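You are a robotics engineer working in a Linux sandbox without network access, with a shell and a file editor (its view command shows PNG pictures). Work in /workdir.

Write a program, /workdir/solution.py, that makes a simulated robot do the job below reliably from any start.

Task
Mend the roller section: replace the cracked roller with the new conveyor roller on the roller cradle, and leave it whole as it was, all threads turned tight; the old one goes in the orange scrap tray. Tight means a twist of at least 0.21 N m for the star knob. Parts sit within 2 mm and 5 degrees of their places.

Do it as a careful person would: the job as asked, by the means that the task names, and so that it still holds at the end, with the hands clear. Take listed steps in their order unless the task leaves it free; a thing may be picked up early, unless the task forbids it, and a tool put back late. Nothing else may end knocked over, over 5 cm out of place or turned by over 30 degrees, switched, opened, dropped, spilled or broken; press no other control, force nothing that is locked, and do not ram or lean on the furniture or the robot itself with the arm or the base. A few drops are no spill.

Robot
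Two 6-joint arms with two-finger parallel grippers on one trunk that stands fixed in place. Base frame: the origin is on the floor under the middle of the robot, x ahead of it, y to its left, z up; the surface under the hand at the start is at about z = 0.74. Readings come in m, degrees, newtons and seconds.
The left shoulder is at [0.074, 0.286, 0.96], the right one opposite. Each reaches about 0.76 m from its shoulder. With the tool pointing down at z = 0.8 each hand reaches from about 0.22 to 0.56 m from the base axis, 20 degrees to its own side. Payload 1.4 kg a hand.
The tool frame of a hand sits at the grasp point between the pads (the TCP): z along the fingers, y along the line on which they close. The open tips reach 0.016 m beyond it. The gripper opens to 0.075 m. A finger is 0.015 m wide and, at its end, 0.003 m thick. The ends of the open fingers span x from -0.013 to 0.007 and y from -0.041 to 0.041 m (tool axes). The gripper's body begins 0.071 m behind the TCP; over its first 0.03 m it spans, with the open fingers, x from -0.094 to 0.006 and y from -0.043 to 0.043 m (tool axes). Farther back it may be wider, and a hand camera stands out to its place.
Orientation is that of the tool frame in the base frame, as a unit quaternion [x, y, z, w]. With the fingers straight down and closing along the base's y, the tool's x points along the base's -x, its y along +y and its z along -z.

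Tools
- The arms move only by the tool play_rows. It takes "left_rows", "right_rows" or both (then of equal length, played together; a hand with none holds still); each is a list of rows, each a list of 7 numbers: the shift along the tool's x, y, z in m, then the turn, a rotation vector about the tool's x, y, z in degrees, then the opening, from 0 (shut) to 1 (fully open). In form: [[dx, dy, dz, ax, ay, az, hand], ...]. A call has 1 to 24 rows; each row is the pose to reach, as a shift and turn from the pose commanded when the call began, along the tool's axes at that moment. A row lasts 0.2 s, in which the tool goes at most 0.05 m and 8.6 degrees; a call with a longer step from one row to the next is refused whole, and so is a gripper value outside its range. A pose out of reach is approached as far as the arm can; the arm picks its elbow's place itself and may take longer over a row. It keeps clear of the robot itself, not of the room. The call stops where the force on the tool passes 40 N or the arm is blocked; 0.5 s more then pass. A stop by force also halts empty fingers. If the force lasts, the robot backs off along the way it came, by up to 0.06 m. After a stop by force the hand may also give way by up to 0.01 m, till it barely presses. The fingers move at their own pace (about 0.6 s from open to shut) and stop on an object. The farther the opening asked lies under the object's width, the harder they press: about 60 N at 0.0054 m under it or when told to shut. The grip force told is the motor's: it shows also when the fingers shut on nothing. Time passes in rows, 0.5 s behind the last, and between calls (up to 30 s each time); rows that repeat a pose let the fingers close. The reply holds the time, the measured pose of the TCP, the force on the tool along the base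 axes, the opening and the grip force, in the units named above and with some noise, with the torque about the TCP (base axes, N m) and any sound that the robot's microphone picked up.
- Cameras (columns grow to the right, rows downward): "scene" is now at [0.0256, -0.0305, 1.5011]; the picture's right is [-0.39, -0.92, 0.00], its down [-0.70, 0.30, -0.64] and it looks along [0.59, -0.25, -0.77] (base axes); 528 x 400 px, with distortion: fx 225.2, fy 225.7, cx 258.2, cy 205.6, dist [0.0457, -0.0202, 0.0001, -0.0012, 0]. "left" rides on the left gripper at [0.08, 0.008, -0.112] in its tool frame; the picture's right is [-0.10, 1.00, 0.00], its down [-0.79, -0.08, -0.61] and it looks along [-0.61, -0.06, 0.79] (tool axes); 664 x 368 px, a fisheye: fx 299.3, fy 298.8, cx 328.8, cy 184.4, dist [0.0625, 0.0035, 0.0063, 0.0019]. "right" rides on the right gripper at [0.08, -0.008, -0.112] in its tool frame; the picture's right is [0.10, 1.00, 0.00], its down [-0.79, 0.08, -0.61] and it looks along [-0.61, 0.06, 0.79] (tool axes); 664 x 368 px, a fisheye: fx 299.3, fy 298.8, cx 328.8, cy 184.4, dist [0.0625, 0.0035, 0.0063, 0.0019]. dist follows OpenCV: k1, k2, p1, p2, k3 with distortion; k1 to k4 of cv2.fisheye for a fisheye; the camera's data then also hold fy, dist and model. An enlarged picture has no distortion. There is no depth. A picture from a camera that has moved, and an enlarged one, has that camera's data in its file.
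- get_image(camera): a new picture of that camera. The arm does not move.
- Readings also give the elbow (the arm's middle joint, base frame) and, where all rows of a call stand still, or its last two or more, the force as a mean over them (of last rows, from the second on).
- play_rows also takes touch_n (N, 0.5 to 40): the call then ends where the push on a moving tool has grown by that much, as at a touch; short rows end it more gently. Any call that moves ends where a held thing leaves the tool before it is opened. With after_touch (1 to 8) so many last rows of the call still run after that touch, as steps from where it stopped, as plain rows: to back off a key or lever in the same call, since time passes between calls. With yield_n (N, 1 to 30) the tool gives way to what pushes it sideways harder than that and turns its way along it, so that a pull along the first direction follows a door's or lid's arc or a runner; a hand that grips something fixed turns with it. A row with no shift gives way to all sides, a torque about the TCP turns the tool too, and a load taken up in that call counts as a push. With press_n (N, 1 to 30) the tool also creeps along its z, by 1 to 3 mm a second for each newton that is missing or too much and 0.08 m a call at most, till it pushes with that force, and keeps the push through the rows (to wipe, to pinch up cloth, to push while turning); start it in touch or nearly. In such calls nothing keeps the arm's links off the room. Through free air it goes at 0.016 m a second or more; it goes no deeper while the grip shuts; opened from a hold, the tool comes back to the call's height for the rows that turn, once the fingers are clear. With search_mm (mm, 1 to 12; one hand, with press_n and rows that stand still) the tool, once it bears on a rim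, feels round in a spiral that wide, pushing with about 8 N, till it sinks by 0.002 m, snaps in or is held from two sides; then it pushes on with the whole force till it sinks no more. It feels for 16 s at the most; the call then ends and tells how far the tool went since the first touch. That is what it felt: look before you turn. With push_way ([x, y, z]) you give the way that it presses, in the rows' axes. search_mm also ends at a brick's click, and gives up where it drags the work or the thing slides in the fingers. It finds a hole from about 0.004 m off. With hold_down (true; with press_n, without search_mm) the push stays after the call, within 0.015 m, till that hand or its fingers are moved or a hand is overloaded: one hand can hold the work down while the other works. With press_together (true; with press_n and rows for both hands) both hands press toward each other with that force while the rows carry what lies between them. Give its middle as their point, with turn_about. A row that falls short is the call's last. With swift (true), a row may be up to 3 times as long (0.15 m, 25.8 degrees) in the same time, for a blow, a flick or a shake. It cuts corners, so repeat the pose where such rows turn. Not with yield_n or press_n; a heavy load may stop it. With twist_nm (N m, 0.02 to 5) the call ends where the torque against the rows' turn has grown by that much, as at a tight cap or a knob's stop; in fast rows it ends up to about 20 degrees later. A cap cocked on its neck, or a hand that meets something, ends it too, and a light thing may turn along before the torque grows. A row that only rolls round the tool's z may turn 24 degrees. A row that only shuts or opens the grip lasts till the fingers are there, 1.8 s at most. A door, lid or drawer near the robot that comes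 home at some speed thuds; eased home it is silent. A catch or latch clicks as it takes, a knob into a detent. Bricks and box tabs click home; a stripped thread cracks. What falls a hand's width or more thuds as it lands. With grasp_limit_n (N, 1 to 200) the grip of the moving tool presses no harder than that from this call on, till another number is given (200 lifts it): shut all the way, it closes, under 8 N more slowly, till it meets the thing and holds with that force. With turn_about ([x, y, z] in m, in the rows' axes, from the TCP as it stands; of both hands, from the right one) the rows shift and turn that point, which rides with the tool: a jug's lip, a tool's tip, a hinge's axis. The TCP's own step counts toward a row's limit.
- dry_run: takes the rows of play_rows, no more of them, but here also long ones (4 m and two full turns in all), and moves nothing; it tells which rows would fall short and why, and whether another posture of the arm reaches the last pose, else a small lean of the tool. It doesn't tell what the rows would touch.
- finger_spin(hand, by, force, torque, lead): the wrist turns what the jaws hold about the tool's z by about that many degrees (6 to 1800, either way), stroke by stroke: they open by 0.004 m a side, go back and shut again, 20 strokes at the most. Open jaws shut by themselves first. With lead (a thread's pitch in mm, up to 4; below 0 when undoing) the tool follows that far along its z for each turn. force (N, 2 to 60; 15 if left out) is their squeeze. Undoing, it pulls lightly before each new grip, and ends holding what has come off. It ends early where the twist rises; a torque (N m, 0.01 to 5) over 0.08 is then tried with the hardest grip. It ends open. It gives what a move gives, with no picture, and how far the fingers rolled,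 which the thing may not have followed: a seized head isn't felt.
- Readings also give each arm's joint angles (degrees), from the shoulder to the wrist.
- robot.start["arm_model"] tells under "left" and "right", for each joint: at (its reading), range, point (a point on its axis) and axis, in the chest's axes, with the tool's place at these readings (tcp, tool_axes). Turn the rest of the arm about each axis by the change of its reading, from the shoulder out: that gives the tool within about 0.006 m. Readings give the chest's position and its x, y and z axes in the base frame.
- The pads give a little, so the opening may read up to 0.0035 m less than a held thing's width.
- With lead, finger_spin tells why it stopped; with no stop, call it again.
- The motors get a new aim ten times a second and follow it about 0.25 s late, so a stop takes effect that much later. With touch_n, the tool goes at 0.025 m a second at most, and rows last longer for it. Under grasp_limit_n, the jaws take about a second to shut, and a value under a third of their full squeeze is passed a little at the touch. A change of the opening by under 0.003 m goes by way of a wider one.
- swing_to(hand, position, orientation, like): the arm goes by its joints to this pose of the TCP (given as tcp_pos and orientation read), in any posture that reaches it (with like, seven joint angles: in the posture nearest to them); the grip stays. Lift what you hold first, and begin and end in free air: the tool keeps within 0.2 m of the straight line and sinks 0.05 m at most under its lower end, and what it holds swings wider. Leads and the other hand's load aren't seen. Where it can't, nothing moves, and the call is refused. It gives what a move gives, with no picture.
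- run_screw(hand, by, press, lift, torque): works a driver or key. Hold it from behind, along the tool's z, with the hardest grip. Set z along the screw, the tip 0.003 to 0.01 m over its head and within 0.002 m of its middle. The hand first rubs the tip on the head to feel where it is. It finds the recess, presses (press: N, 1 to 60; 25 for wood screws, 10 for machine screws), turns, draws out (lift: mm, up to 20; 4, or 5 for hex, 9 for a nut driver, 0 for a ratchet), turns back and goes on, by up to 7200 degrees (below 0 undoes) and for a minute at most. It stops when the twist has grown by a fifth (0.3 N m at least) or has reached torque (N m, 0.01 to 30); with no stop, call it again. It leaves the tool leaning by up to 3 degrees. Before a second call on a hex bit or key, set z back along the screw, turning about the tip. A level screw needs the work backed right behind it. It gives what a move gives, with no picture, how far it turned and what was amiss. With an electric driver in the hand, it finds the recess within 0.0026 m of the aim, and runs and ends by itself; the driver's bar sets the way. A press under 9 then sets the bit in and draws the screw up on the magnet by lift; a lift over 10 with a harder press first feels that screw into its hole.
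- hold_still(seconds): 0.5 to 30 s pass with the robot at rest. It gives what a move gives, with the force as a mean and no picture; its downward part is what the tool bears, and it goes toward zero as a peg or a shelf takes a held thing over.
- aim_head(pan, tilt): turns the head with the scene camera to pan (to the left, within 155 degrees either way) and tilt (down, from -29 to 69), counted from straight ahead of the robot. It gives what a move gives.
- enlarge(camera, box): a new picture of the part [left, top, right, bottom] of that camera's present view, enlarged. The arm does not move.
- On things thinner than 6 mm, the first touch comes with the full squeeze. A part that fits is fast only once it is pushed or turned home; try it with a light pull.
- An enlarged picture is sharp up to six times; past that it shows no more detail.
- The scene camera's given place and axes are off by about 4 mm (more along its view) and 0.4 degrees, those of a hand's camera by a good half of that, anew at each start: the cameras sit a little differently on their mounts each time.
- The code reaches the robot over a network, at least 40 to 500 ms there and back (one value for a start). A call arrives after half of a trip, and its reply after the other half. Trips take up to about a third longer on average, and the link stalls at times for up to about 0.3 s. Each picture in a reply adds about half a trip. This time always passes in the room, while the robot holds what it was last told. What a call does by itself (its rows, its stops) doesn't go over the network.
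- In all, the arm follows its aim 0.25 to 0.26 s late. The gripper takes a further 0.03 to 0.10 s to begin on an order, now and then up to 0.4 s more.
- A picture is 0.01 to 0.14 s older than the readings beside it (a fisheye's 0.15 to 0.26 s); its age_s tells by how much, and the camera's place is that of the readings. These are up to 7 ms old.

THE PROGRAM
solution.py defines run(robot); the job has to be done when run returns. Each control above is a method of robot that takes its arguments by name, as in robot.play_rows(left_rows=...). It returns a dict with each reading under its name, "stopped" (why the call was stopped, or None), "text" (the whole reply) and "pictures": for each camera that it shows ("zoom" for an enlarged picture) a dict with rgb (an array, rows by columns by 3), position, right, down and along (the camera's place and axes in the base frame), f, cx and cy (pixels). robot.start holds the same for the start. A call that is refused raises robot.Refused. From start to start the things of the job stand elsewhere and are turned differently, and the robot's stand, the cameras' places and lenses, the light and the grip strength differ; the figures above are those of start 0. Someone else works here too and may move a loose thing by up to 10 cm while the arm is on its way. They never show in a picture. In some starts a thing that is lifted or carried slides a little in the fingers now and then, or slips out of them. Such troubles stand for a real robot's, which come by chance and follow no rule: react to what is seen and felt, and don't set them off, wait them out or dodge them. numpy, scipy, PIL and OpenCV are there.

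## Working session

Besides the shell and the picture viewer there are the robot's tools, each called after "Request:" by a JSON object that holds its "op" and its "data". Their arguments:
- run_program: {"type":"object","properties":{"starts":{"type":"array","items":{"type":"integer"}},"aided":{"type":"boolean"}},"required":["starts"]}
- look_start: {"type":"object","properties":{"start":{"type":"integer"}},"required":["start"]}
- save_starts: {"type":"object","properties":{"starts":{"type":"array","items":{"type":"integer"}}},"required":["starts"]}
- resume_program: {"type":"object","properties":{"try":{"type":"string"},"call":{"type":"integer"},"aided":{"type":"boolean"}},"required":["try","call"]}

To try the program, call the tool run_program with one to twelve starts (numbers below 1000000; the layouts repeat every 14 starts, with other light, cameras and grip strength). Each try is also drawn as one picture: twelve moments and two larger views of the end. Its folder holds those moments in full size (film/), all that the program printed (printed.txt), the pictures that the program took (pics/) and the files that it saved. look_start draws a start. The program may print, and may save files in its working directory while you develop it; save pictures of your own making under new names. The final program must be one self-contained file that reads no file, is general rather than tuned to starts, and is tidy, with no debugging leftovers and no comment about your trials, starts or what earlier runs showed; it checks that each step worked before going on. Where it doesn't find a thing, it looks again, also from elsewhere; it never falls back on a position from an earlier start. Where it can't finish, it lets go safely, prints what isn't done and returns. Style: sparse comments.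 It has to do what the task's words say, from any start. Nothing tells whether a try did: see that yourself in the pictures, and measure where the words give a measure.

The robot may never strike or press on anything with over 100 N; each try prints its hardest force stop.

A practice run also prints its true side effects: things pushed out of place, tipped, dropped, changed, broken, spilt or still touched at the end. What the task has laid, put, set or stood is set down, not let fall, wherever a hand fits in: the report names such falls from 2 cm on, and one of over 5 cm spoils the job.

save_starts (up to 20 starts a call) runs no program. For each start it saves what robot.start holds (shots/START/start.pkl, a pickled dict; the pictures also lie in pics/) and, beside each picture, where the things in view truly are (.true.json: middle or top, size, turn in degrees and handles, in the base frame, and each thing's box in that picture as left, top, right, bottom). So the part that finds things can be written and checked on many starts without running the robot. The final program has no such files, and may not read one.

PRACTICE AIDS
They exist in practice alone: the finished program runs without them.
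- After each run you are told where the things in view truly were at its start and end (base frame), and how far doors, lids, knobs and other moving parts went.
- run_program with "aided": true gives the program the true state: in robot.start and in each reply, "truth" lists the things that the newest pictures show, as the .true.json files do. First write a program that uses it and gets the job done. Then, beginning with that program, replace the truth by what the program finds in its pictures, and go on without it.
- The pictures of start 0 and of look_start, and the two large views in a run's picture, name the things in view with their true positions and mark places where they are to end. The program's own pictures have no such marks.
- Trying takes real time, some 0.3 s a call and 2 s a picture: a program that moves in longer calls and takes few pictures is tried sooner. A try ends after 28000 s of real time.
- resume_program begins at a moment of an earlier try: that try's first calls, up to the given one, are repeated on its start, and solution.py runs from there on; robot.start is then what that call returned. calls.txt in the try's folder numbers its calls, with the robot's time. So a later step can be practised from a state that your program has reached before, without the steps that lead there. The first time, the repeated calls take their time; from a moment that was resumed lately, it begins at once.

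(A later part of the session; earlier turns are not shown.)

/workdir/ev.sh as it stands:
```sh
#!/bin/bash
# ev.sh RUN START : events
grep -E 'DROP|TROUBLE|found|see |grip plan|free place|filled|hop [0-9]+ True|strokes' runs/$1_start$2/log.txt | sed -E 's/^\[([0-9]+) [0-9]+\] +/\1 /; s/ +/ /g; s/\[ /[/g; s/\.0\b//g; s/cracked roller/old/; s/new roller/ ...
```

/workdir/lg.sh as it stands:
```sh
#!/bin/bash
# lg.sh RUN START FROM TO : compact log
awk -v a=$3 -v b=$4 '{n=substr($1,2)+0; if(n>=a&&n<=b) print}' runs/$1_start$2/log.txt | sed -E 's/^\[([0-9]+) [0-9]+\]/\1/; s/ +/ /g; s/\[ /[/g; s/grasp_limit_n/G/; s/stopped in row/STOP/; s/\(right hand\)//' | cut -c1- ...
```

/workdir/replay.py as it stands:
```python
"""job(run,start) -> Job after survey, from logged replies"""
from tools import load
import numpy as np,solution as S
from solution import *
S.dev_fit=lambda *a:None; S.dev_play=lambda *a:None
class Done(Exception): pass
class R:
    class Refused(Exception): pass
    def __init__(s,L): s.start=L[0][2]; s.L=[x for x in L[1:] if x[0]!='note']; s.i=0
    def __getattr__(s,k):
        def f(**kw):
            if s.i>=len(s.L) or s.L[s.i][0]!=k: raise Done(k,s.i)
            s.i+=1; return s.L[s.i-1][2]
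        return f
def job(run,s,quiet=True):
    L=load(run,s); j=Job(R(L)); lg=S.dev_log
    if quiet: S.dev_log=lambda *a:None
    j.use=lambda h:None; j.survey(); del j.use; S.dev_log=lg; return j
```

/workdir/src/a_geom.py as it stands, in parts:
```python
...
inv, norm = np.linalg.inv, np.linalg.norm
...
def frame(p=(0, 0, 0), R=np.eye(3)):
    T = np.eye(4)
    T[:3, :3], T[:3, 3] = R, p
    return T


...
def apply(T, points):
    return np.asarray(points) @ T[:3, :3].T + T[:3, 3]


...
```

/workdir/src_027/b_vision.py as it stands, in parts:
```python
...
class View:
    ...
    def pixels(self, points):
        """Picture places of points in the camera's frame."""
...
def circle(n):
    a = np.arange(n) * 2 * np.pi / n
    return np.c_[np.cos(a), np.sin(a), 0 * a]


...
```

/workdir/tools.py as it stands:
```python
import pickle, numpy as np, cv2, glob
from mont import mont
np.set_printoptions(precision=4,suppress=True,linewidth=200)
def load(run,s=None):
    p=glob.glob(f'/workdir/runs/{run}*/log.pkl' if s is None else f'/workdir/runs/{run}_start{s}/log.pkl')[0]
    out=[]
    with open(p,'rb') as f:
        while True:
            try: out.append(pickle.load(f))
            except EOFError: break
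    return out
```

Request:
{"op": "run_program", "data": {"starts": [6,47,48,49,50,52,53,56], "aided": true}}

```text
start 6: the program ran to its end; ended at 1055 s after 589 calls; force stops 0; side effects: none; picture: runs/030_start6/film.png
truly, at the start (base frame, m): conveyor roller middle [0.515, -0.023, 0.785], turned -90.0 degrees; conveyor roller middle [0.515, -0.074, 0.785], turned -90.0 degrees; conveyor roller middle [0.515, -0.125, 0.785], turned -90.0 degrees; conveyor roller middle [0.611, -0.451, 0.752], turned 170.0 degrees; conveyor roller middle [0.515, -0.226, 0.785], turned -90.0 degrees; conveyor roller middle [0.515, -0.277, 0.785], turned -90.0 degrees; guide rail middle [0.455, -0.15, 0.8], turned -90.0 degrees; guide rail middle [0.575, -0.15, 0.8], turned -90.0 degrees; star knob middle [0.455, -0.15, 0.82], turned -90.0 degrees; star knob middle [0.575, -0.15, 0.82], turned -90.0 degrees; cracked roller middle [0.515, -0.175, 0.785], turned -90.0 degrees; orange scrap tray top [0.515, 0.16, 0.744], turned -90.0 degrees; bearing box middle [0.24, 0.01, 0.757], turned -95.0 degrees; photo eye box middle [0.28, -0.41, 0.755], turned -98.0 degrees; scrap tray middle [0.515, 0.16, 0.757], turned -90.0 degrees; roller cradle middle [0.515, -0.45, 0.749], turned -90.0 degrees
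truly, at the end (base frame, m): conveyor roller middle [0.515, -0.023, 0.785], turned -90.0 degrees; conveyor roller middle [0.515, -0.074, 0.785], turned -90.0 degrees; conveyor roller middle [0.515, -0.125, 0.785], turned -90.0 degrees; conveyor roller middle [0.516, -0.175, 0.785], turned 90.0 degrees; conveyor roller middle [0.515, -0.226, 0.785], turned -90.0 degrees; conveyor roller middle [0.515, -0.277, 0.785], turned -90.0 degrees; guide rail middle [0.455, -0.15, 0.8], turned -90.0 degrees; guide rail middle [0.575, -0.15, 0.8], turned -90.0 degrees; star knob middle [0.455, -0.15, 0.82], turned -167.0 degrees; star knob middle [0.575, -0.15, 0.82], turned -125.0 degrees; cracked roller middle [0.515, 0.159, 0.757], turned -91.0 degrees; orange scrap tray top [0.515, 0.16, 0.744], turned -90.0 degrees; photo eye box middle [0.28, -0.41, 0.755], turned -98.0 degrees

start 47: the program ran to its end; ended at 965 s after 555 calls; force stops 0; side effects: none; picture: runs/030_start47/film.png
truly, at the start (base frame, m): conveyor roller middle [0.515, 0.027, 0.785], turned -90.0 degrees; conveyor roller middle [0.515, -0.024, 0.785], turned -90.0 degrees; conveyor roller middle [0.515, -0.075, 0.785], turned -90.0 degrees; conveyor roller middle [0.328, -0.141, 0.752], turned 19.0 degrees; conveyor roller middle [0.515, -0.176, 0.785], turned -90.0 degrees; conveyor roller middle [0.515, -0.227, 0.785], turned -90.0 degrees; guide rail middle [0.455, -0.1, 0.8], turned -90.0 degrees; guide rail middle [0.575, -0.1, 0.8], turned -90.0 degrees; star knob middle [0.455, -0.1, 0.82], turned -90.0 degrees; star knob middle [0.575, -0.1, 0.82], turned -90.0 degrees; cracked roller middle [0.515, -0.125, 0.785], turned -90.0 degrees; orange scrap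 tray top [0.515, 0.21, 0.744], turned -90.0 degrees; photo eye box middle [0.28, -0.36, 0.755], turned -98.0 degrees; bearing box middle [0.24, 0.06, 0.757], turned -95.0 degrees; roller cradle middle [0.515, -0.4, 0.749], turned -90.0 degrees; scrap tray middle [0.515, 0.21, 0.757], turned -90.0 degrees
truly, at the end (base frame, m): conveyor roller middle [0.515, 0.027, 0.785], turned -90.0 degrees; conveyor roller middle [0.515, -0.024, 0.785], turned -90.0 degrees; conveyor roller middle [0.515, -0.075, 0.785], turned -90.0 degrees; conveyor roller middle [0.516, -0.125, 0.785], turned -90.0 degrees; conveyor roller middle [0.515, -0.176, 0.785], turned -90.0 degrees; conveyor roller middle [0.515, -0.227, 0.785], turned -90.0 degrees; guide rail middle [0.455, -0.1, 0.8], turned -90.0 degrees; guide rail middle [0.575, -0.1, 0.8], turned -90.0 degrees; star knob middle [0.455, -0.1, 0.82], turned 16.0 degrees; star knob middle [0.575, -0.1, 0.82], turned -125.0 degrees; cracked roller middle [0.515, 0.211, 0.756], turned -90.0 degrees; orange scrap tray top [0.515, 0.21, 0.744], turned -90.0 degrees; photo eye box middle [0.28, -0.36, 0.755], turned -98.0 degrees

start 48: the program ran to its end; ended at 591 s after 332 calls; force stops 0; side effects: none; picture: runs/030_start48/film.png
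truly, at the start (base frame, m): conveyor roller middle [0.515, -0.023, 0.785], turned -90.0 degrees; conveyor roller middle [0.515, -0.074, 0.785], turned -90.0 degrees; conveyor roller middle [0.515, -0.125, 0.785], turned -90.0 degrees; conveyor roller middle [0.611, -0.451, 0.752], turned 170.0 degrees; conveyor roller middle [0.515, -0.226, 0.785], turned -90.0 degrees; conveyor roller middle [0.515, -0.277, 0.785], turned -90.0 degrees; guide rail middle [0.455, -0.15, 0.8], turned -90.0 degrees; guide rail middle [0.575, -0.15, 0.8], turned -90.0 degrees; star knob middle [0.455, -0.15, 0.82], turned -90.0 degrees; star knob middle [0.575, -0.15, 0.82], turned -90.0 degrees; cracked roller middle [0.515, -0.175, 0.785], turned -90.0 degrees; orange scrap tray top [0.515, 0.16, 0.744], turned -90.0 degrees; bearing box middle [0.24, 0.01, 0.757], turned -95.0 degrees; photo eye box middle [0.28, -0.41, 0.755], turned -98.0 degrees; scrap tray middle [0.515, 0.16, 0.757], turned -90.0 degrees; roller cradle middle [0.515, -0.45, 0.749], turned -90.0 degrees
truly, at the end (base frame, m): conveyor roller middle [0.515, -0.023, 0.785], turned -90.0 degrees; conveyor roller middle [0.515, -0.074, 0.785], turned -90.0 degrees; conveyor roller middle [0.515, -0.125, 0.785], turned -90.0 degrees; conveyor roller middle [0.611, -0.451, 0.752], turned 170.0 degrees; conveyor roller middle [0.515, -0.226, 0.785], turned -90.0 degrees; conveyor roller middle [0.515, -0.277, 0.785], turned -90.0 degrees; guide rail middle [0.455, -0.15, 0.8], turned -90.0 degrees; guide rail middle [0.575, -0.15, 0.8], turned -90.0 degrees; star knob middle [0.176, -0.168, 0.75], turned 45.0 degrees; star knob middle [0.575, -0.15, 0.82], turned -90.0 degrees; cracked roller middle [0.515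, -0.175, 0.785], turned -90.0 degrees; orange scrap tray top [0.515, 0.16, 0.744], turned -90.0 degrees; photo eye box middle [0.28, -0.41, 0.755], turned -98.0 degrees
Stopped because the star knob is not in sight. Not done: take the star knob off; take the guide rail off; take the cracked roller out; lay it in the scrap tray; put the new roller in; put the guide rail on; screw the star knob on; tighten it; tighten the far star knob

start 49: the program ran to its end; ended at 1010 s after 590 calls; force stops 0; side effects: none; picture: runs/030_start49/film.png
truly, at the start (base frame, m): conveyor roller middle [0.515, 0.027, 0.785], turned -90.0 degrees; conveyor roller middle [0.515, -0.024, 0.785], turned -90.0 degrees; conveyor roller middle [0.515, -0.075, 0.785], turned -90.0 degrees; conveyor roller middle [0.671, -0.376, 0.752], turned 66.0 degrees; conveyor roller middle [0.515, -0.176, 0.785], turned -90.0 degrees; conveyor roller middle [0.515, -0.227, 0.785], turned -90.0 degrees; guide rail middle [0.455, -0.1, 0.8], turned -90.0 degrees; guide rail middle [0.575, -0.1, 0.8], turned -90.0 degrees; star knob middle [0.455, -0.1, 0.82], turned -90.0 degrees; star knob middle [0.575, -0.1, 0.82], turned -90.0 degrees; cracked roller middle [0.515, -0.125, 0.785], turned -90.0 degrees; orange scrap tray top [0.515, 0.21, 0.744], turned -90.0 degrees; bearing box middle [0.24, 0.06, 0.757], turned -95.0 degrees; photo eye box middle [0.28, -0.36, 0.755], turned -98.0 degrees; scrap tray middle [0.515, 0.21, 0.757], turned -90.0 degrees; roller cradle middle [0.515, -0.4, 0.749], turned -90.0 degrees
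truly, at the end (base frame, m): conveyor roller middle [0.515, 0.027, 0.785], turned -90.0 degrees; conveyor roller middle [0.515, -0.024, 0.785], turned -90.0 degrees; conveyor roller middle [0.515, -0.075, 0.785], turned -90.0 degrees; conveyor roller middle [0.516, -0.125, 0.785], turned 90.0 degrees; conveyor roller middle [0.515, -0.176, 0.785], turned -90.0 degrees; conveyor roller middle [0.515, -0.227, 0.785], turned -90.0 degrees; guide rail middle [0.455, -0.1, 0.8], turned 90.0 degrees; guide rail middle [0.575, -0.1, 0.8], turned -90.0 degrees; star knob middle [0.455, -0.1, 0.82], turned 130.0 degrees; star knob middle [0.575, -0.1, 0.82], turned -123.0 degrees; cracked roller middle [0.518, 0.21, 0.756], turned -90.0 degrees; orange scrap tray top [0.515, 0.21, 0.744], turned -90.0 degrees; photo eye box middle [0.28, -0.36, 0.755], turned -98.0 degrees

start 50: the program ran to its end; ended at 1122 s after 590 calls; force stops 0; side effects: none; picture: runs/030_start50/film.png
truly, at the start (base frame, m): conveyor roller middle [0.515, -0.023, 0.785], turned -90.0 degrees; conveyor roller middle [0.515, -0.074, 0.785], turned -90.0 degrees; conveyor roller middle [0.515, -0.125, 0.785], turned -90.0 degrees; conveyor roller middle [0.35, -0.205, 0.752], turned -157.0 degrees; conveyor roller middle [0.515, -0.226, 0.785], turned -90.0 degrees; conveyor roller middle [0.515, -0.277, 0.785], turned -90.0 degrees; guide rail middle [0.455, -0.15, 0.8], turned -90.0 degrees; guide rail middle [0.575, -0.15, 0.8], turned -90.0 degrees; star knob middle [0.455, -0.15, 0.82], turned -90.0 degrees; star knob middle [0.575, -0.15, 0.82], turned -90.0 degrees; cracked roller middle [0.515, -0.175, 0.785], turned -90.0 degrees; orange scrap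 tray top [0.515, 0.16, 0.744], turned -90.0 degrees; bearing box middle [0.24, 0.01, 0.757], turned -95.0 degrees; photo eye box middle [0.28, -0.41, 0.755], turned -98.0 degrees; scrap tray middle [0.515, 0.16, 0.757], turned -90.0 degrees; roller cradle middle [0.515, -0.45, 0.749], turned -90.0 degrees
truly, at the end (base frame, m): conveyor roller middle [0.515, -0.023, 0.785], turned -90.0 degrees; conveyor roller middle [0.515, -0.074, 0.785], turned -90.0 degrees; conveyor roller middle [0.515, -0.125, 0.785], turned -90.0 degrees; conveyor roller middle [0.516, -0.175, 0.785], turned 90.0 degrees; conveyor roller middle [0.515, -0.226, 0.785], turned -90.0 degrees; conveyor roller middle [0.515, -0.277, 0.785], turned -90.0 degrees; guide rail middle [0.455, -0.15, 0.8], turned 90.0 degrees; guide rail middle [0.575, -0.15, 0.8], turned -90.0 degrees; star knob middle [0.455, -0.15, 0.82], turned 115.0 degrees; star knob middle [0.575, -0.15, 0.82], turned -122.0 degrees; cracked roller middle [0.519, 0.159, 0.756], turned -90.0 degrees; orange scrap tray top [0.515, 0.16, 0.744], turned -90.0 degrees; photo eye box middle [0.28, -0.41, 0.755], turned -98.0 degrees

start 52: the program ran to its end; ended at 1026 s after 507 calls; force stops 0; side effects: none; picture: runs/030_start52/film.png
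truly, at the start (base frame, m): conveyor roller middle [0.515, -0.023, 0.785], turned -90.0 degrees; conveyor roller middle [0.515, -0.074, 0.785], turned -90.0 degrees; conveyor roller middle [0.515, -0.125, 0.785], turned -90.0 degrees; conveyor roller middle [0.503, -0.568, 0.752], turned -56.0 degrees; conveyor roller middle [0.515, -0.226, 0.785], turned -90.0 degrees; conveyor roller middle [0.515, -0.277, 0.785], turned -90.0 degrees; guide rail middle [0.455, -0.15, 0.8], turned -90.0 degrees; guide rail middle [0.575, -0.15, 0.8], turned -90.0 degrees; star knob middle [0.455, -0.15, 0.82], turned -90.0 degrees; star knob middle [0.575, -0.15, 0.82], turned -90.0 degrees; cracked roller middle [0.515, -0.175, 0.785], turned -90.0 degrees; orange scrap tray top [0.515, 0.16, 0.744], turned -90.0 degrees; bearing box middle [0.24, 0.01, 0.757], turned -95.0 degrees; photo eye box middle [0.28, -0.41, 0.755], turned -98.0 degrees; scrap tray middle [0.515, 0.16, 0.757], turned -90.0 degrees; roller cradle middle [0.531, -0.48, 0.749], turned -54.0 degrees
truly, at the end (base frame, m): conveyor roller middle [0.515, -0.023, 0.785], turned -90.0 degrees; conveyor roller middle [0.515, -0.074, 0.785], turned -90.0 degrees; conveyor roller middle [0.515, -0.125, 0.785], turned -90.0 degrees; conveyor roller middle [0.503, -0.568, 0.752], turned -56.0 degrees; conveyor roller middle [0.515, -0.226, 0.785], turned -90.0 degrees; conveyor roller middle [0.515, -0.277, 0.785], turned -90.0 degrees; guide rail middle [0.376, -0.14, 0.75], turned -90.0 degrees; guide rail middle [0.575, -0.15, 0.8], turned -90.0 degrees; star knob middle [0.314, -0.18, 0.75], turned -64.0 degrees; star knob middle [0.575, -0.15, 0.82], turned -90.0 degrees; cracked roller middle [0.362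, -0.182, 0.772], turned -93.0 degrees; orange scrap tray top [0.515, 0.16, 0.744], turned -90.0 degrees; photo eye box middle [0.28, -0.41, 0.755], turned -98.0 degrees
Stopped because the star knob is not in sight. Not done: take the cracked roller out; lay it in the scrap tray; put the new roller in; put the guide rail on; screw the star knob on; tighten it; tighten the far star knob

start 53: the program ran to its end; ended at 888 s after 552 calls; force stops 0; side effects: none; picture: runs/030_start53/film.png
truly, at the start (base frame, m): conveyor roller middle [0.515, -0.023, 0.785], turned -90.0 degrees; conveyor roller middle [0.515, -0.074, 0.785], turned -90.0 degrees; conveyor roller middle [0.515, -0.125, 0.785], turned -90.0 degrees; conveyor roller middle [0.53, -0.529, 0.752], turned -148.0 degrees; conveyor roller middle [0.515, -0.226, 0.785], turned -90.0 degrees; conveyor roller middle [0.515, -0.277, 0.785], turned -90.0 degrees; guide rail middle [0.455, -0.15, 0.8], turned -90.0 degrees; guide rail middle [0.575, -0.15, 0.8], turned -90.0 degrees; star knob middle [0.455, -0.15, 0.82], turned -90.0 degrees; star knob middle [0.575, -0.15, 0.82], turned -90.0 degrees; cracked roller middle [0.515, -0.175, 0.785], turned -90.0 degrees; orange scrap tray top [0.515, 0.16, 0.744], turned -90.0 degrees; bearing box middle [0.24, 0.01, 0.757], turned -95.0 degrees; photo eye box middle [0.28, -0.41, 0.755], turned -98.0 degrees; roller cradle middle [0.515, -0.448, 0.749], turned -90.0 degrees; scrap tray middle [0.515, 0.16, 0.757], turned -90.0 degrees
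truly, at the end (base frame, m): conveyor roller middle [0.515, -0.023, 0.785], turned -90.0 degrees; conveyor roller middle [0.515, -0.074, 0.785], turned -90.0 degrees; conveyor roller middle [0.515, -0.125, 0.785], turned -90.0 degrees; conveyor roller middle [0.516, -0.175, 0.785], turned -90.0 degrees; conveyor roller middle [0.515, -0.226, 0.785], turned -90.0 degrees; conveyor roller middle [0.515, -0.277, 0.785], turned -90.0 degrees; guide rail middle [0.455, -0.15, 0.8], turned -90.0 degrees; guide rail middle [0.575, -0.15, 0.8], turned -90.0 degrees; star knob middle [0.455, -0.15, 0.82], turned -48.0 degrees; star knob middle [0.575, -0.15, 0.82], turned -120.0 degrees; cracked roller middle [0.519, 0.16, 0.756], turned -90.0 degrees; orange scrap tray top [0.515, 0.16, 0.744], turned -90.0 degrees; photo eye box middle [0.28, -0.41, 0.755], turned -98.0 degrees

start 56: the program ran to its end; ended at 918 s after 593 calls; force stops 0; side effects: none; picture: runs/030_start56/film.png
truly, at the start (base frame, m): conveyor roller middle [0.515, -0.073, 0.785], turned -90.0 degrees; conveyor roller middle [0.515, -0.124, 0.785], turned -90.0 degrees; conveyor roller middle [0.515, -0.175, 0.785], turned -90.0 degrees; conveyor roller middle [0.3, -0.313, 0.753], turned 175.0 degrees; conveyor roller middle [0.515, -0.276, 0.785], turned -90.0 degrees; conveyor roller middle [0.515, -0.327, 0.785], turned -90.0 degrees; guide rail middle [0.455, -0.2, 0.8], turned -90.0 degrees; guide rail middle [0.575, -0.2, 0.8], turned -90.0 degrees; star knob middle [0.455, -0.2, 0.82], turned -90.0 degrees; star knob middle [0.575, -0.2, 0.82], turned -90.0 degrees; cracked roller middle [0.515, -0.225, 0.785], turned -90.0 degrees; orange scrap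 tray top [0.515, 0.11, 0.744], turned -90.0 degrees; bearing box middle [0.24, -0.04, 0.757], turned -95.0 degrees; photo eye box middle [0.28, -0.46, 0.755], turned -98.0 degrees; scrap tray middle [0.515, 0.11, 0.757], turned -90.0 degrees; roller cradle middle [0.515, -0.5, 0.749], turned -90.0 degrees
truly, at the end (base frame, m): conveyor roller middle [0.515, -0.073, 0.785], turned -90.0 degrees; conveyor roller middle [0.515, -0.124, 0.785], turned -90.0 degrees; conveyor roller middle [0.515, -0.175, 0.785], turned -90.0 degrees; conveyor roller middle [0.516, -0.225, 0.785], turned -90.0 degrees; conveyor roller middle [0.515, -0.276, 0.785], turned -90.0 degrees; conveyor roller middle [0.515, -0.327, 0.785], turned -90.0 degrees; guide rail middle [0.455, -0.2, 0.8], turned -90.0 degrees; guide rail middle [0.575, -0.2, 0.8], turned -90.0 degrees; star knob middle [0.455, -0.2, 0.82], turned -19.0 degrees; star knob middle [0.575, -0.2, 0.82], turned -125.0 degrees; cracked roller middle [0.517, 0.11, 0.756], turned 90.0 degrees; orange scrap tray top [0.515, 0.11, 0.744], turned -90.0 degrees; photo eye box middle [0.28, -0.46, 0.755], turned -98.0 degrees
```

```bash
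cd /workdir; for s in 6 47 48 49 50 52 53 56; do echo "== $s"; ./ev.sh 030 $s | grep -E "DROP|TROUBLE|found.*True" | grep -v slipped | sed -E 's/ y-?[0-9.]+ p/ p/; s/ True.*//' | cut -c1-75 | head -14; done
```

```text
== 6
108 DROP knob [-108.4 -0.2 55.6] p0.1 r0.1
120 found knob [-108.6 -0.6 -37.9] p0 r0 up 1.00
254 DROP new [84.5 -297.8 37.1] p1.4 r7.2
315 DROP rail [-155.1 -0.1 39.5] p13.8 r-0.8
326 found rail [-156.3 -6.7 -40.2] p9.8 r80.2 up 0.02
== 47
112 DROP knob [-99 -0.6 54.8] p0 r-0
124 found knob [-100 -3.4 -40] p0 r0 up 1.00
186 DROP rail [-75.2 0.2 52.9] p-0.1 r0.1
289 DROP new [-125.3 -45.3 123] p-11.7 r6.4
== 48
107 DROP knob [-66.5 -0.3 55.1] p-0.1 r0.2
156 TROUBLE the knob is not in sight
200 TROUBLE the knob is not in sight
244 TROUBLE the knob is not in sight
288 TROUBLE the knob is not in sight
332 TROUBLE the knob is not in sight
== 49
135 DROP rail [-65.1 -0.5 56.7] p-0.2 r0.2
147 found rail [-135.9 16.5 -42] p0.3 r88.4 up -0.03
271 DROP new [47.2 -179.6 107.7] p-16.9 r-0.8
375 DROP knob [-189.6 -16.9 38.5] p6.5 r-9.4
386 found knob [-113.1 -16 -37.9] p0 r-0.2 up -1.00
421 TROUBLE something is in the way of the knob
== 50
109 DROP knob [-122.2 0.7 54.4] p0.1 r-0
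177 DROP rail [-64.5 -0.3 57.4] p0.1 r0.1
189 found rail [-134.7 0 -37.2] p1.6 r88.4 up 0.00
234 TROUBLE something is in the way to the rail
336 DROP new [-178.9 -94.4 13.5] p-3.2 r-19.9
== 52
162 DROP old [-150.8 -26.6 35.9] p-12.2 r0.1
207 found old [-239.5 -255.7 -19.1] p2.6 r0 up 1.00
243 TROUBLE the knob is not in sight
274 found old [-239.8 -255.9 -18.6] p-0.3 r0 up 1.00
310 TROUBLE the knob is not in sight
338 found old [-239.8 -255.4 -18.7] p3 r0 up 1.00
374 TROUBLE the knob is not in sight
405 found old [-239.8 -255.9 -18.6] p0.4 r0 up 1.00
442 TROUBLE the knob is not in sight
470 found old [-239 -254.4 -20.3] p9.1 r0 up 0.99
507 TROUBLE the knob is not in sight
== 53
150 DROP old [-30.8 -27.8 34.7] p-12.7 r-0.1
171 found old [-18.4 -23.9 9] p-27.9 r-0 up 0.88
268 DROP rail [-138 8.8 54.6] p-0.6 r1
333 DROP knob [-161.7 -24.3 55.5] p-9 r5.7
344 found knob [-114.8 -42.8 -37.2] p-0.3 r0.1 up -1.00
378 TROUBLE something is in the way of the knob
== 56
106 DROP knob [-67.6 -1.7 55] p0.1 r-0.1
173 DROP old [-161.8 -13.8 34.6] p-12.4 r-0.4
332 DROP rail [-115 16.6 58.6] p0.1 r0.3
343 found rail [-113.5 17.9 -40.5] p-0.6 r84 up 0.10
```

```bash
cd /workdir; ./lg.sh 030 52 168 208 100 | grep -v "0\.[0-4][0-9]/" | head -30; ./lg.sh 030 49 415 421 140 | grep -v "fit#";  ./lg.sh 030 50 228 234 140 | grep -v "fit#"
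```

```text
168 r [-387.3 -458.3 191.6] y-74.9 p0.5 r0.3 lag [3.9 0.2 1.4 -0.4 -0.4 0.0] F [0.0 1.2 -1.1] Mz -0.
171 fit#24 find scrap tray 0.90/158
171 found scrap tray [3.4 310.5 -36.8] y0.1 p-0.9 r0.0 up 1.00 False 1.35
172 fit#25 find new roller 0.87/106
172 found new roller [-12.4 -416.2 -37.1] y34.0 p-0.4 r0.0 up 1.00 False 1.30
173 filled 0.00 1.04
197 fit#103 find cracked roller 0.50/58
206 fit#131 find cracked roller 0.57/67
207 found cracked roller [-239.5 -255.7 -19.1] y83.5 p2.6 r0.0 up 1.00 True 0.86
208 fit#138 find guide rail 0.92/232
208 found guide rail [-134.8 10.7 -39.3] y89.9 p-0.1 r0.0 up 1.00 False 1.38
415 r [-265.4 -23.5 -24.7] y1.8 p0.1 r-0.2 lag [-0.9 -0.6 -0.0 -0.2 -0.1 -0.1] F [0.3 0.2 -0.5] Mz -0.06 w 30.1/26 G=30 
416 r [-266.2 -23.9 -2.1] y1.9 p-0.3 r-0.3 lag [-1.7 -0.9 -2.4 -0.4 0.3 0.0] F [-0.2 -0.1 -0.9] Mz 0.05 w 30.1/26 
417 slid [0.5 0.0 -0.1 0.0 2.0 -1.0]
417 free place star knob 2.03 [-260.0 -30.0 -40.0] 0
417 travel right [-255.7 -30.0 -3.3] y0.0 p-35.0 r0.0 merit mm -2.13
418 r [-255.2 -28.9 -3.3] y0.1 p-34.8 r-0.1 lag [0.5 1.2 -0.0 -0.1 -0.2 0.2] F [-0.7 0.0 0.3] Mz 0.01 w 30.1/26 
419 slid [0.1 0.0 0.0 0.1 0.6 -1.5]
420 r [-255.0 -29.1 -7.0] y0.2 p-34.9 r-0.1 lag [0.7 0.9 4.7 -0.1 -0.1 0.2] F [-1.0 -0.3 2.1] Mz 0.04 w 30.1/26 
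421 r [-256.8 -30.0 -5.0] y0.2 p-35.5 r-0.4 lag [-1.5 -0.3 27.8 -0.4 0.5 0.4] F [-0.1 -0.3 -1.1] Mz 0.01 w 30.1/26 touch_n=3 STOP 5 : the fo
421 TROUBLE something is in the way of the star knob
228 news [-1.4 0.2 -1.7 -0.6 -0.6 -0.2] chi2 3
228 see guide rail [-140.8 114.9 -34.5] y-89.4 p0.9 r0.0 up 1.00
228 grip plan right guide rail 6.00 [180 0 0 0] gap 26.43 slack 34.95
228 travel right [-140.8 115.8 26.5] y90.6 p-0.9 r-0.0 merit mm -0.00
229 r [-140.1 117.5 28.5] y90.8 p-0.5 r-0.1 lag [0.4 1.3 1.9 0.3 0.0 0.2] F [-0.4 0.3 0.2] Mz -0.05 w 47.6/0 
230 news [-1.0 0.0 -2.7 -0.3 -0.7 -0.1] chi2 3
230 see guide rail [-141.0 115.5 -37.8] y-89.4 p0.3 r0.0 up 1.00
231 r [-140.0 117.3 0.2] y90.7 p-0.0 r-0.5 lag [0.8 1.3 1.9 0.2 -0.5 0.1] F [-0.1 -0.4 0.7] Mz 0.01 w 32.6/0 
232 r [-140.9 115.6 -1.5] y90.6 p-0.3 r-0.2 lag [0.1 -0.1 0.4 -0.0 -0.2 -0.1] F [-0.3 -0.1 -0.5] Mz 0.02 w 32.6/0 
233 r [-140.1 116.5 -14.5] y90.7 p-0.2 r-0.4 lag [0.8 0.8 12.4 0.1 -0.3 0.0] F [-1.4 1.0 6.8] Mz 0.01 w 32.2/0 
234 r [-143.4 111.8 -10.2] y90.7 p-1.2 r0.7 lag [-2.4 -3.8 -8.6 -0.9 0.7 0.1] F [-0.2 -0.2 0.3] Mz 0.02 w 32.5/0 
234 TROUBLE something is in the way to the guide rail
```

```bash
cd /workdir; grep -m1 "^\[421 " runs/030_start49/log.txt | cut -c1-20; ls runs/030_start49/film; python3 - <<'E'
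import cv2,glob
fs=sorted(glob.glob('/workdir/runs/030_start49/film/*'))
im=[cv2.imread(f) for f in fs]; print(im[0].shape)
import numpy as np
cv2.imwrite('/workdir/pics/a.png',np.hstack([cv2.resize(im[i],None,fx=1,fy=1) for i in (7,8)]))
E
```

```text
[421 727] r [-256.8 
00_0s.png
01_29s.png
02_68s.png
03_121s.png
04_176s.png
05_249s.png
06_355s.png
07_480s.png
08_624s.png
09_750s.png
10_886s.png
11_1010s.png
(400, 640, 3)
```

View /workdir/pics/a.png

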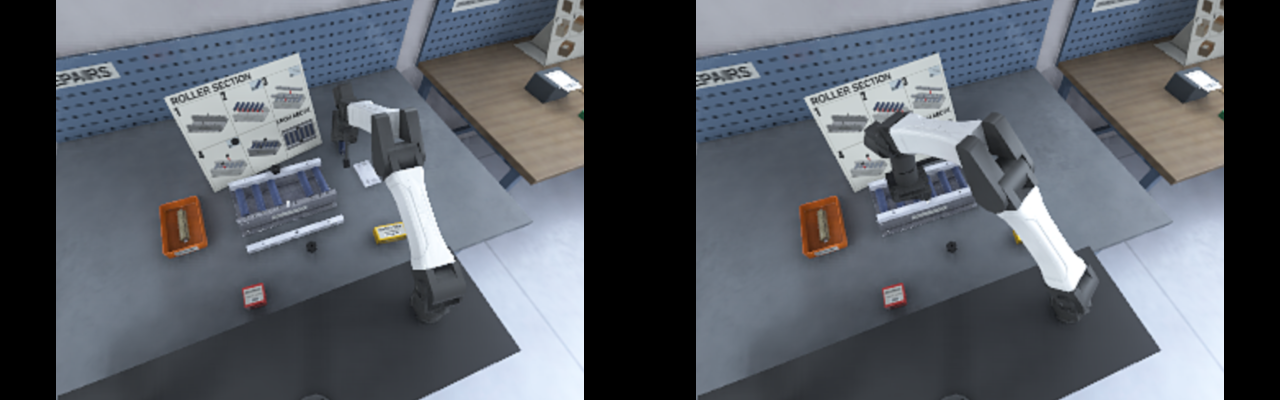

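```bash
cd /workdir; cat > t33.py <<'E'
from replay import *
L=load('029',9); calls=[x for x in L[1:] if x[0]!='note']
def pose(r,s): return frame(r[s+'_tcp_pos'],Rotation.from_quat(r[s+'_orientation']).as_matrix())
outs=[]
pic=calls[161][2]['pictures']['left']; P=pose(calls[160][2],'right')
st=L[0][2]
for pic,P,k,box in ((pic,P,1.5,None),(st['pictures']['left'],pose(st,'right'),1.5,None)):
    v=View(pic); im=cv2.resize(pic['rgb'][:,:,::-1],None,fx=k,fy=k,interpolation=cv2.INTER_CUBIC)
    for x in np.arange(-.16,.121,.02):
        for z in np.arange(-.26,.021,.02):
            q=apply(inv(v.pose)@P,[x,0,z])
            if q[2]>0.02:
                u=v.pixels(q)*k; cv2.circle(im,(int(u[0]),int(u[1])),2,(0,0,255) if abs(x)<1e-6 or abs(z)<1e-6 else (255,255,0) if abs(x+.1)<1e-6 or abs(z+.1)<1e-6 else (0,255,0),-1)
    outs.append(im)
cv2.imwrite('pics/a.png',np.hstack(outs))
E
python3 t33.py
```

```text
(no output)
```

View /workdir/pics/a.png

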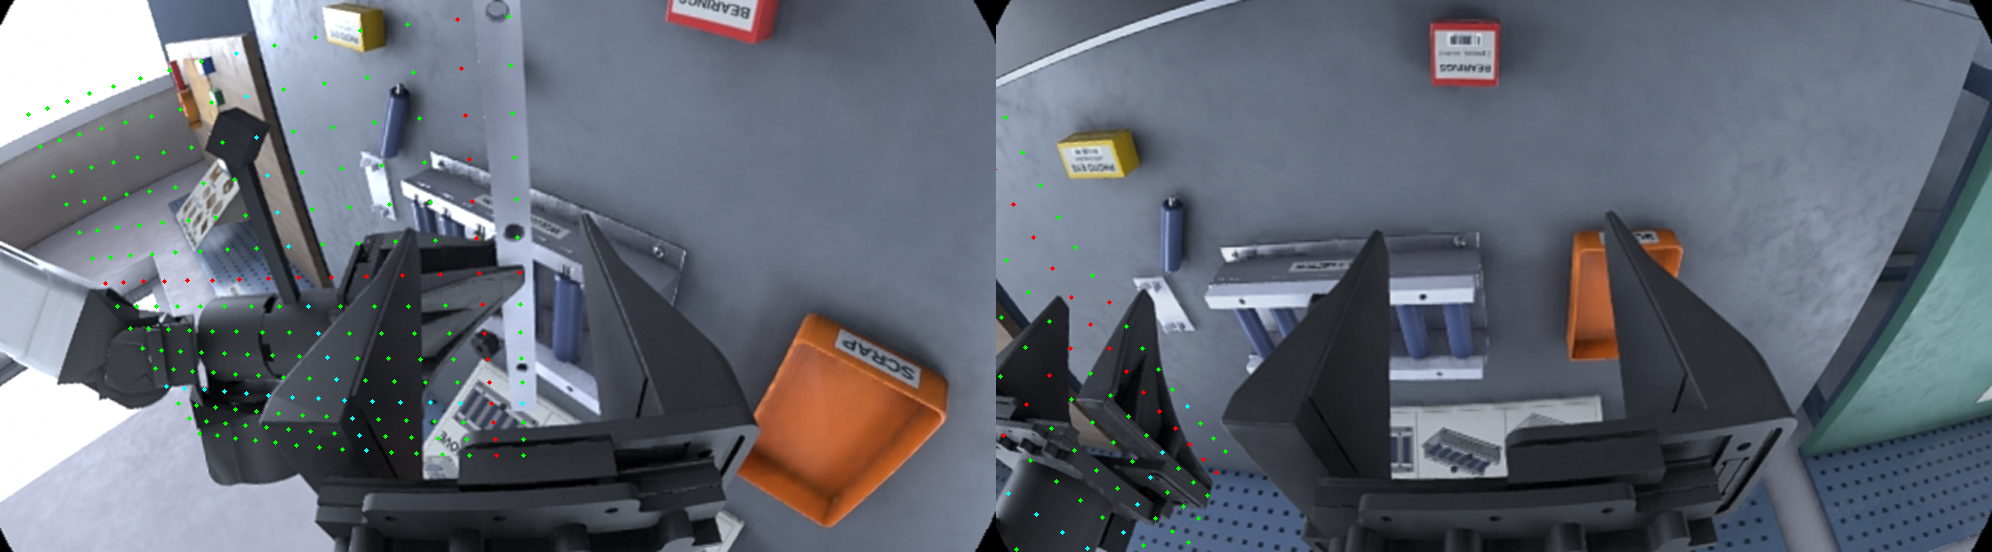

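```bash
cd /workdir; ./ev.sh 030 50 218 256; ./lg.sh 030 52 173 200 60 | awk '{split($NF,a,"/"); if (a[1]>0.42) print}' | head; python3 show.py 030 s52 p174 p175 p207 s50 p230 c=4 w=420
```

```text
222 see rail [-141.5 117.2 -40.8] y-89.2 p0 r0 up 1.00
222 grip plan right rail 6.00 [180 0 0 0] gap 20.17 slack 36.76
225 grip plan right rail 6.00 [180 0 0 0] gap 20.17 slack 36.76
228 see rail [-140.8 114.9 -34.5] y-89.4 p0.9 r0 up 1.00
228 grip plan right rail 6.00 [180 0 0 0] gap 26.43 slack 34.95
230 see rail [-141 115.5 -37.8] y-89.4 p0.3 r0 up 1.00
234 TROUBLE something is in the way to the rail
243 found rail [-126.6 64 -40.4] y-89.4 p-0.1 r-0 up 1.00 False 1.50
245 found knob [-235.4 -78.3 -32.2] y-153.3 p0 r0 up 1.00 False 1.12
245 grip plan right rail 6.01 [180 0 0 0] gap 14.29 slack 40.69
246 grip plan right rail 6.01 [180 0 0 0] gap 14.29 slack 40.69
249 see rail [-127.5 61 -34.8] y-89.4 p0.9 r0 up 1.00
249 grip plan right rail 6.00 [180 0 0 0] gap 15.89 slack 39.23
251 see rail [-127.8 61.3 -36.8] y-89.4 p0.7 r0 up 1.00
173 filled 0.00 1.04
179 fit#47 find cracked roller 0.47/55
179 fit#48 find cracked roller 0.43/52
179 fit#49 find cracked roller 0.43/43
188 fit#74 find cracked roller 0.44/49
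188 fit#75 find cracked roller 0.49/58
188 fit#77 find cracked roller 0.43/43
197 fit#103 find cracked roller 0.50/58
```

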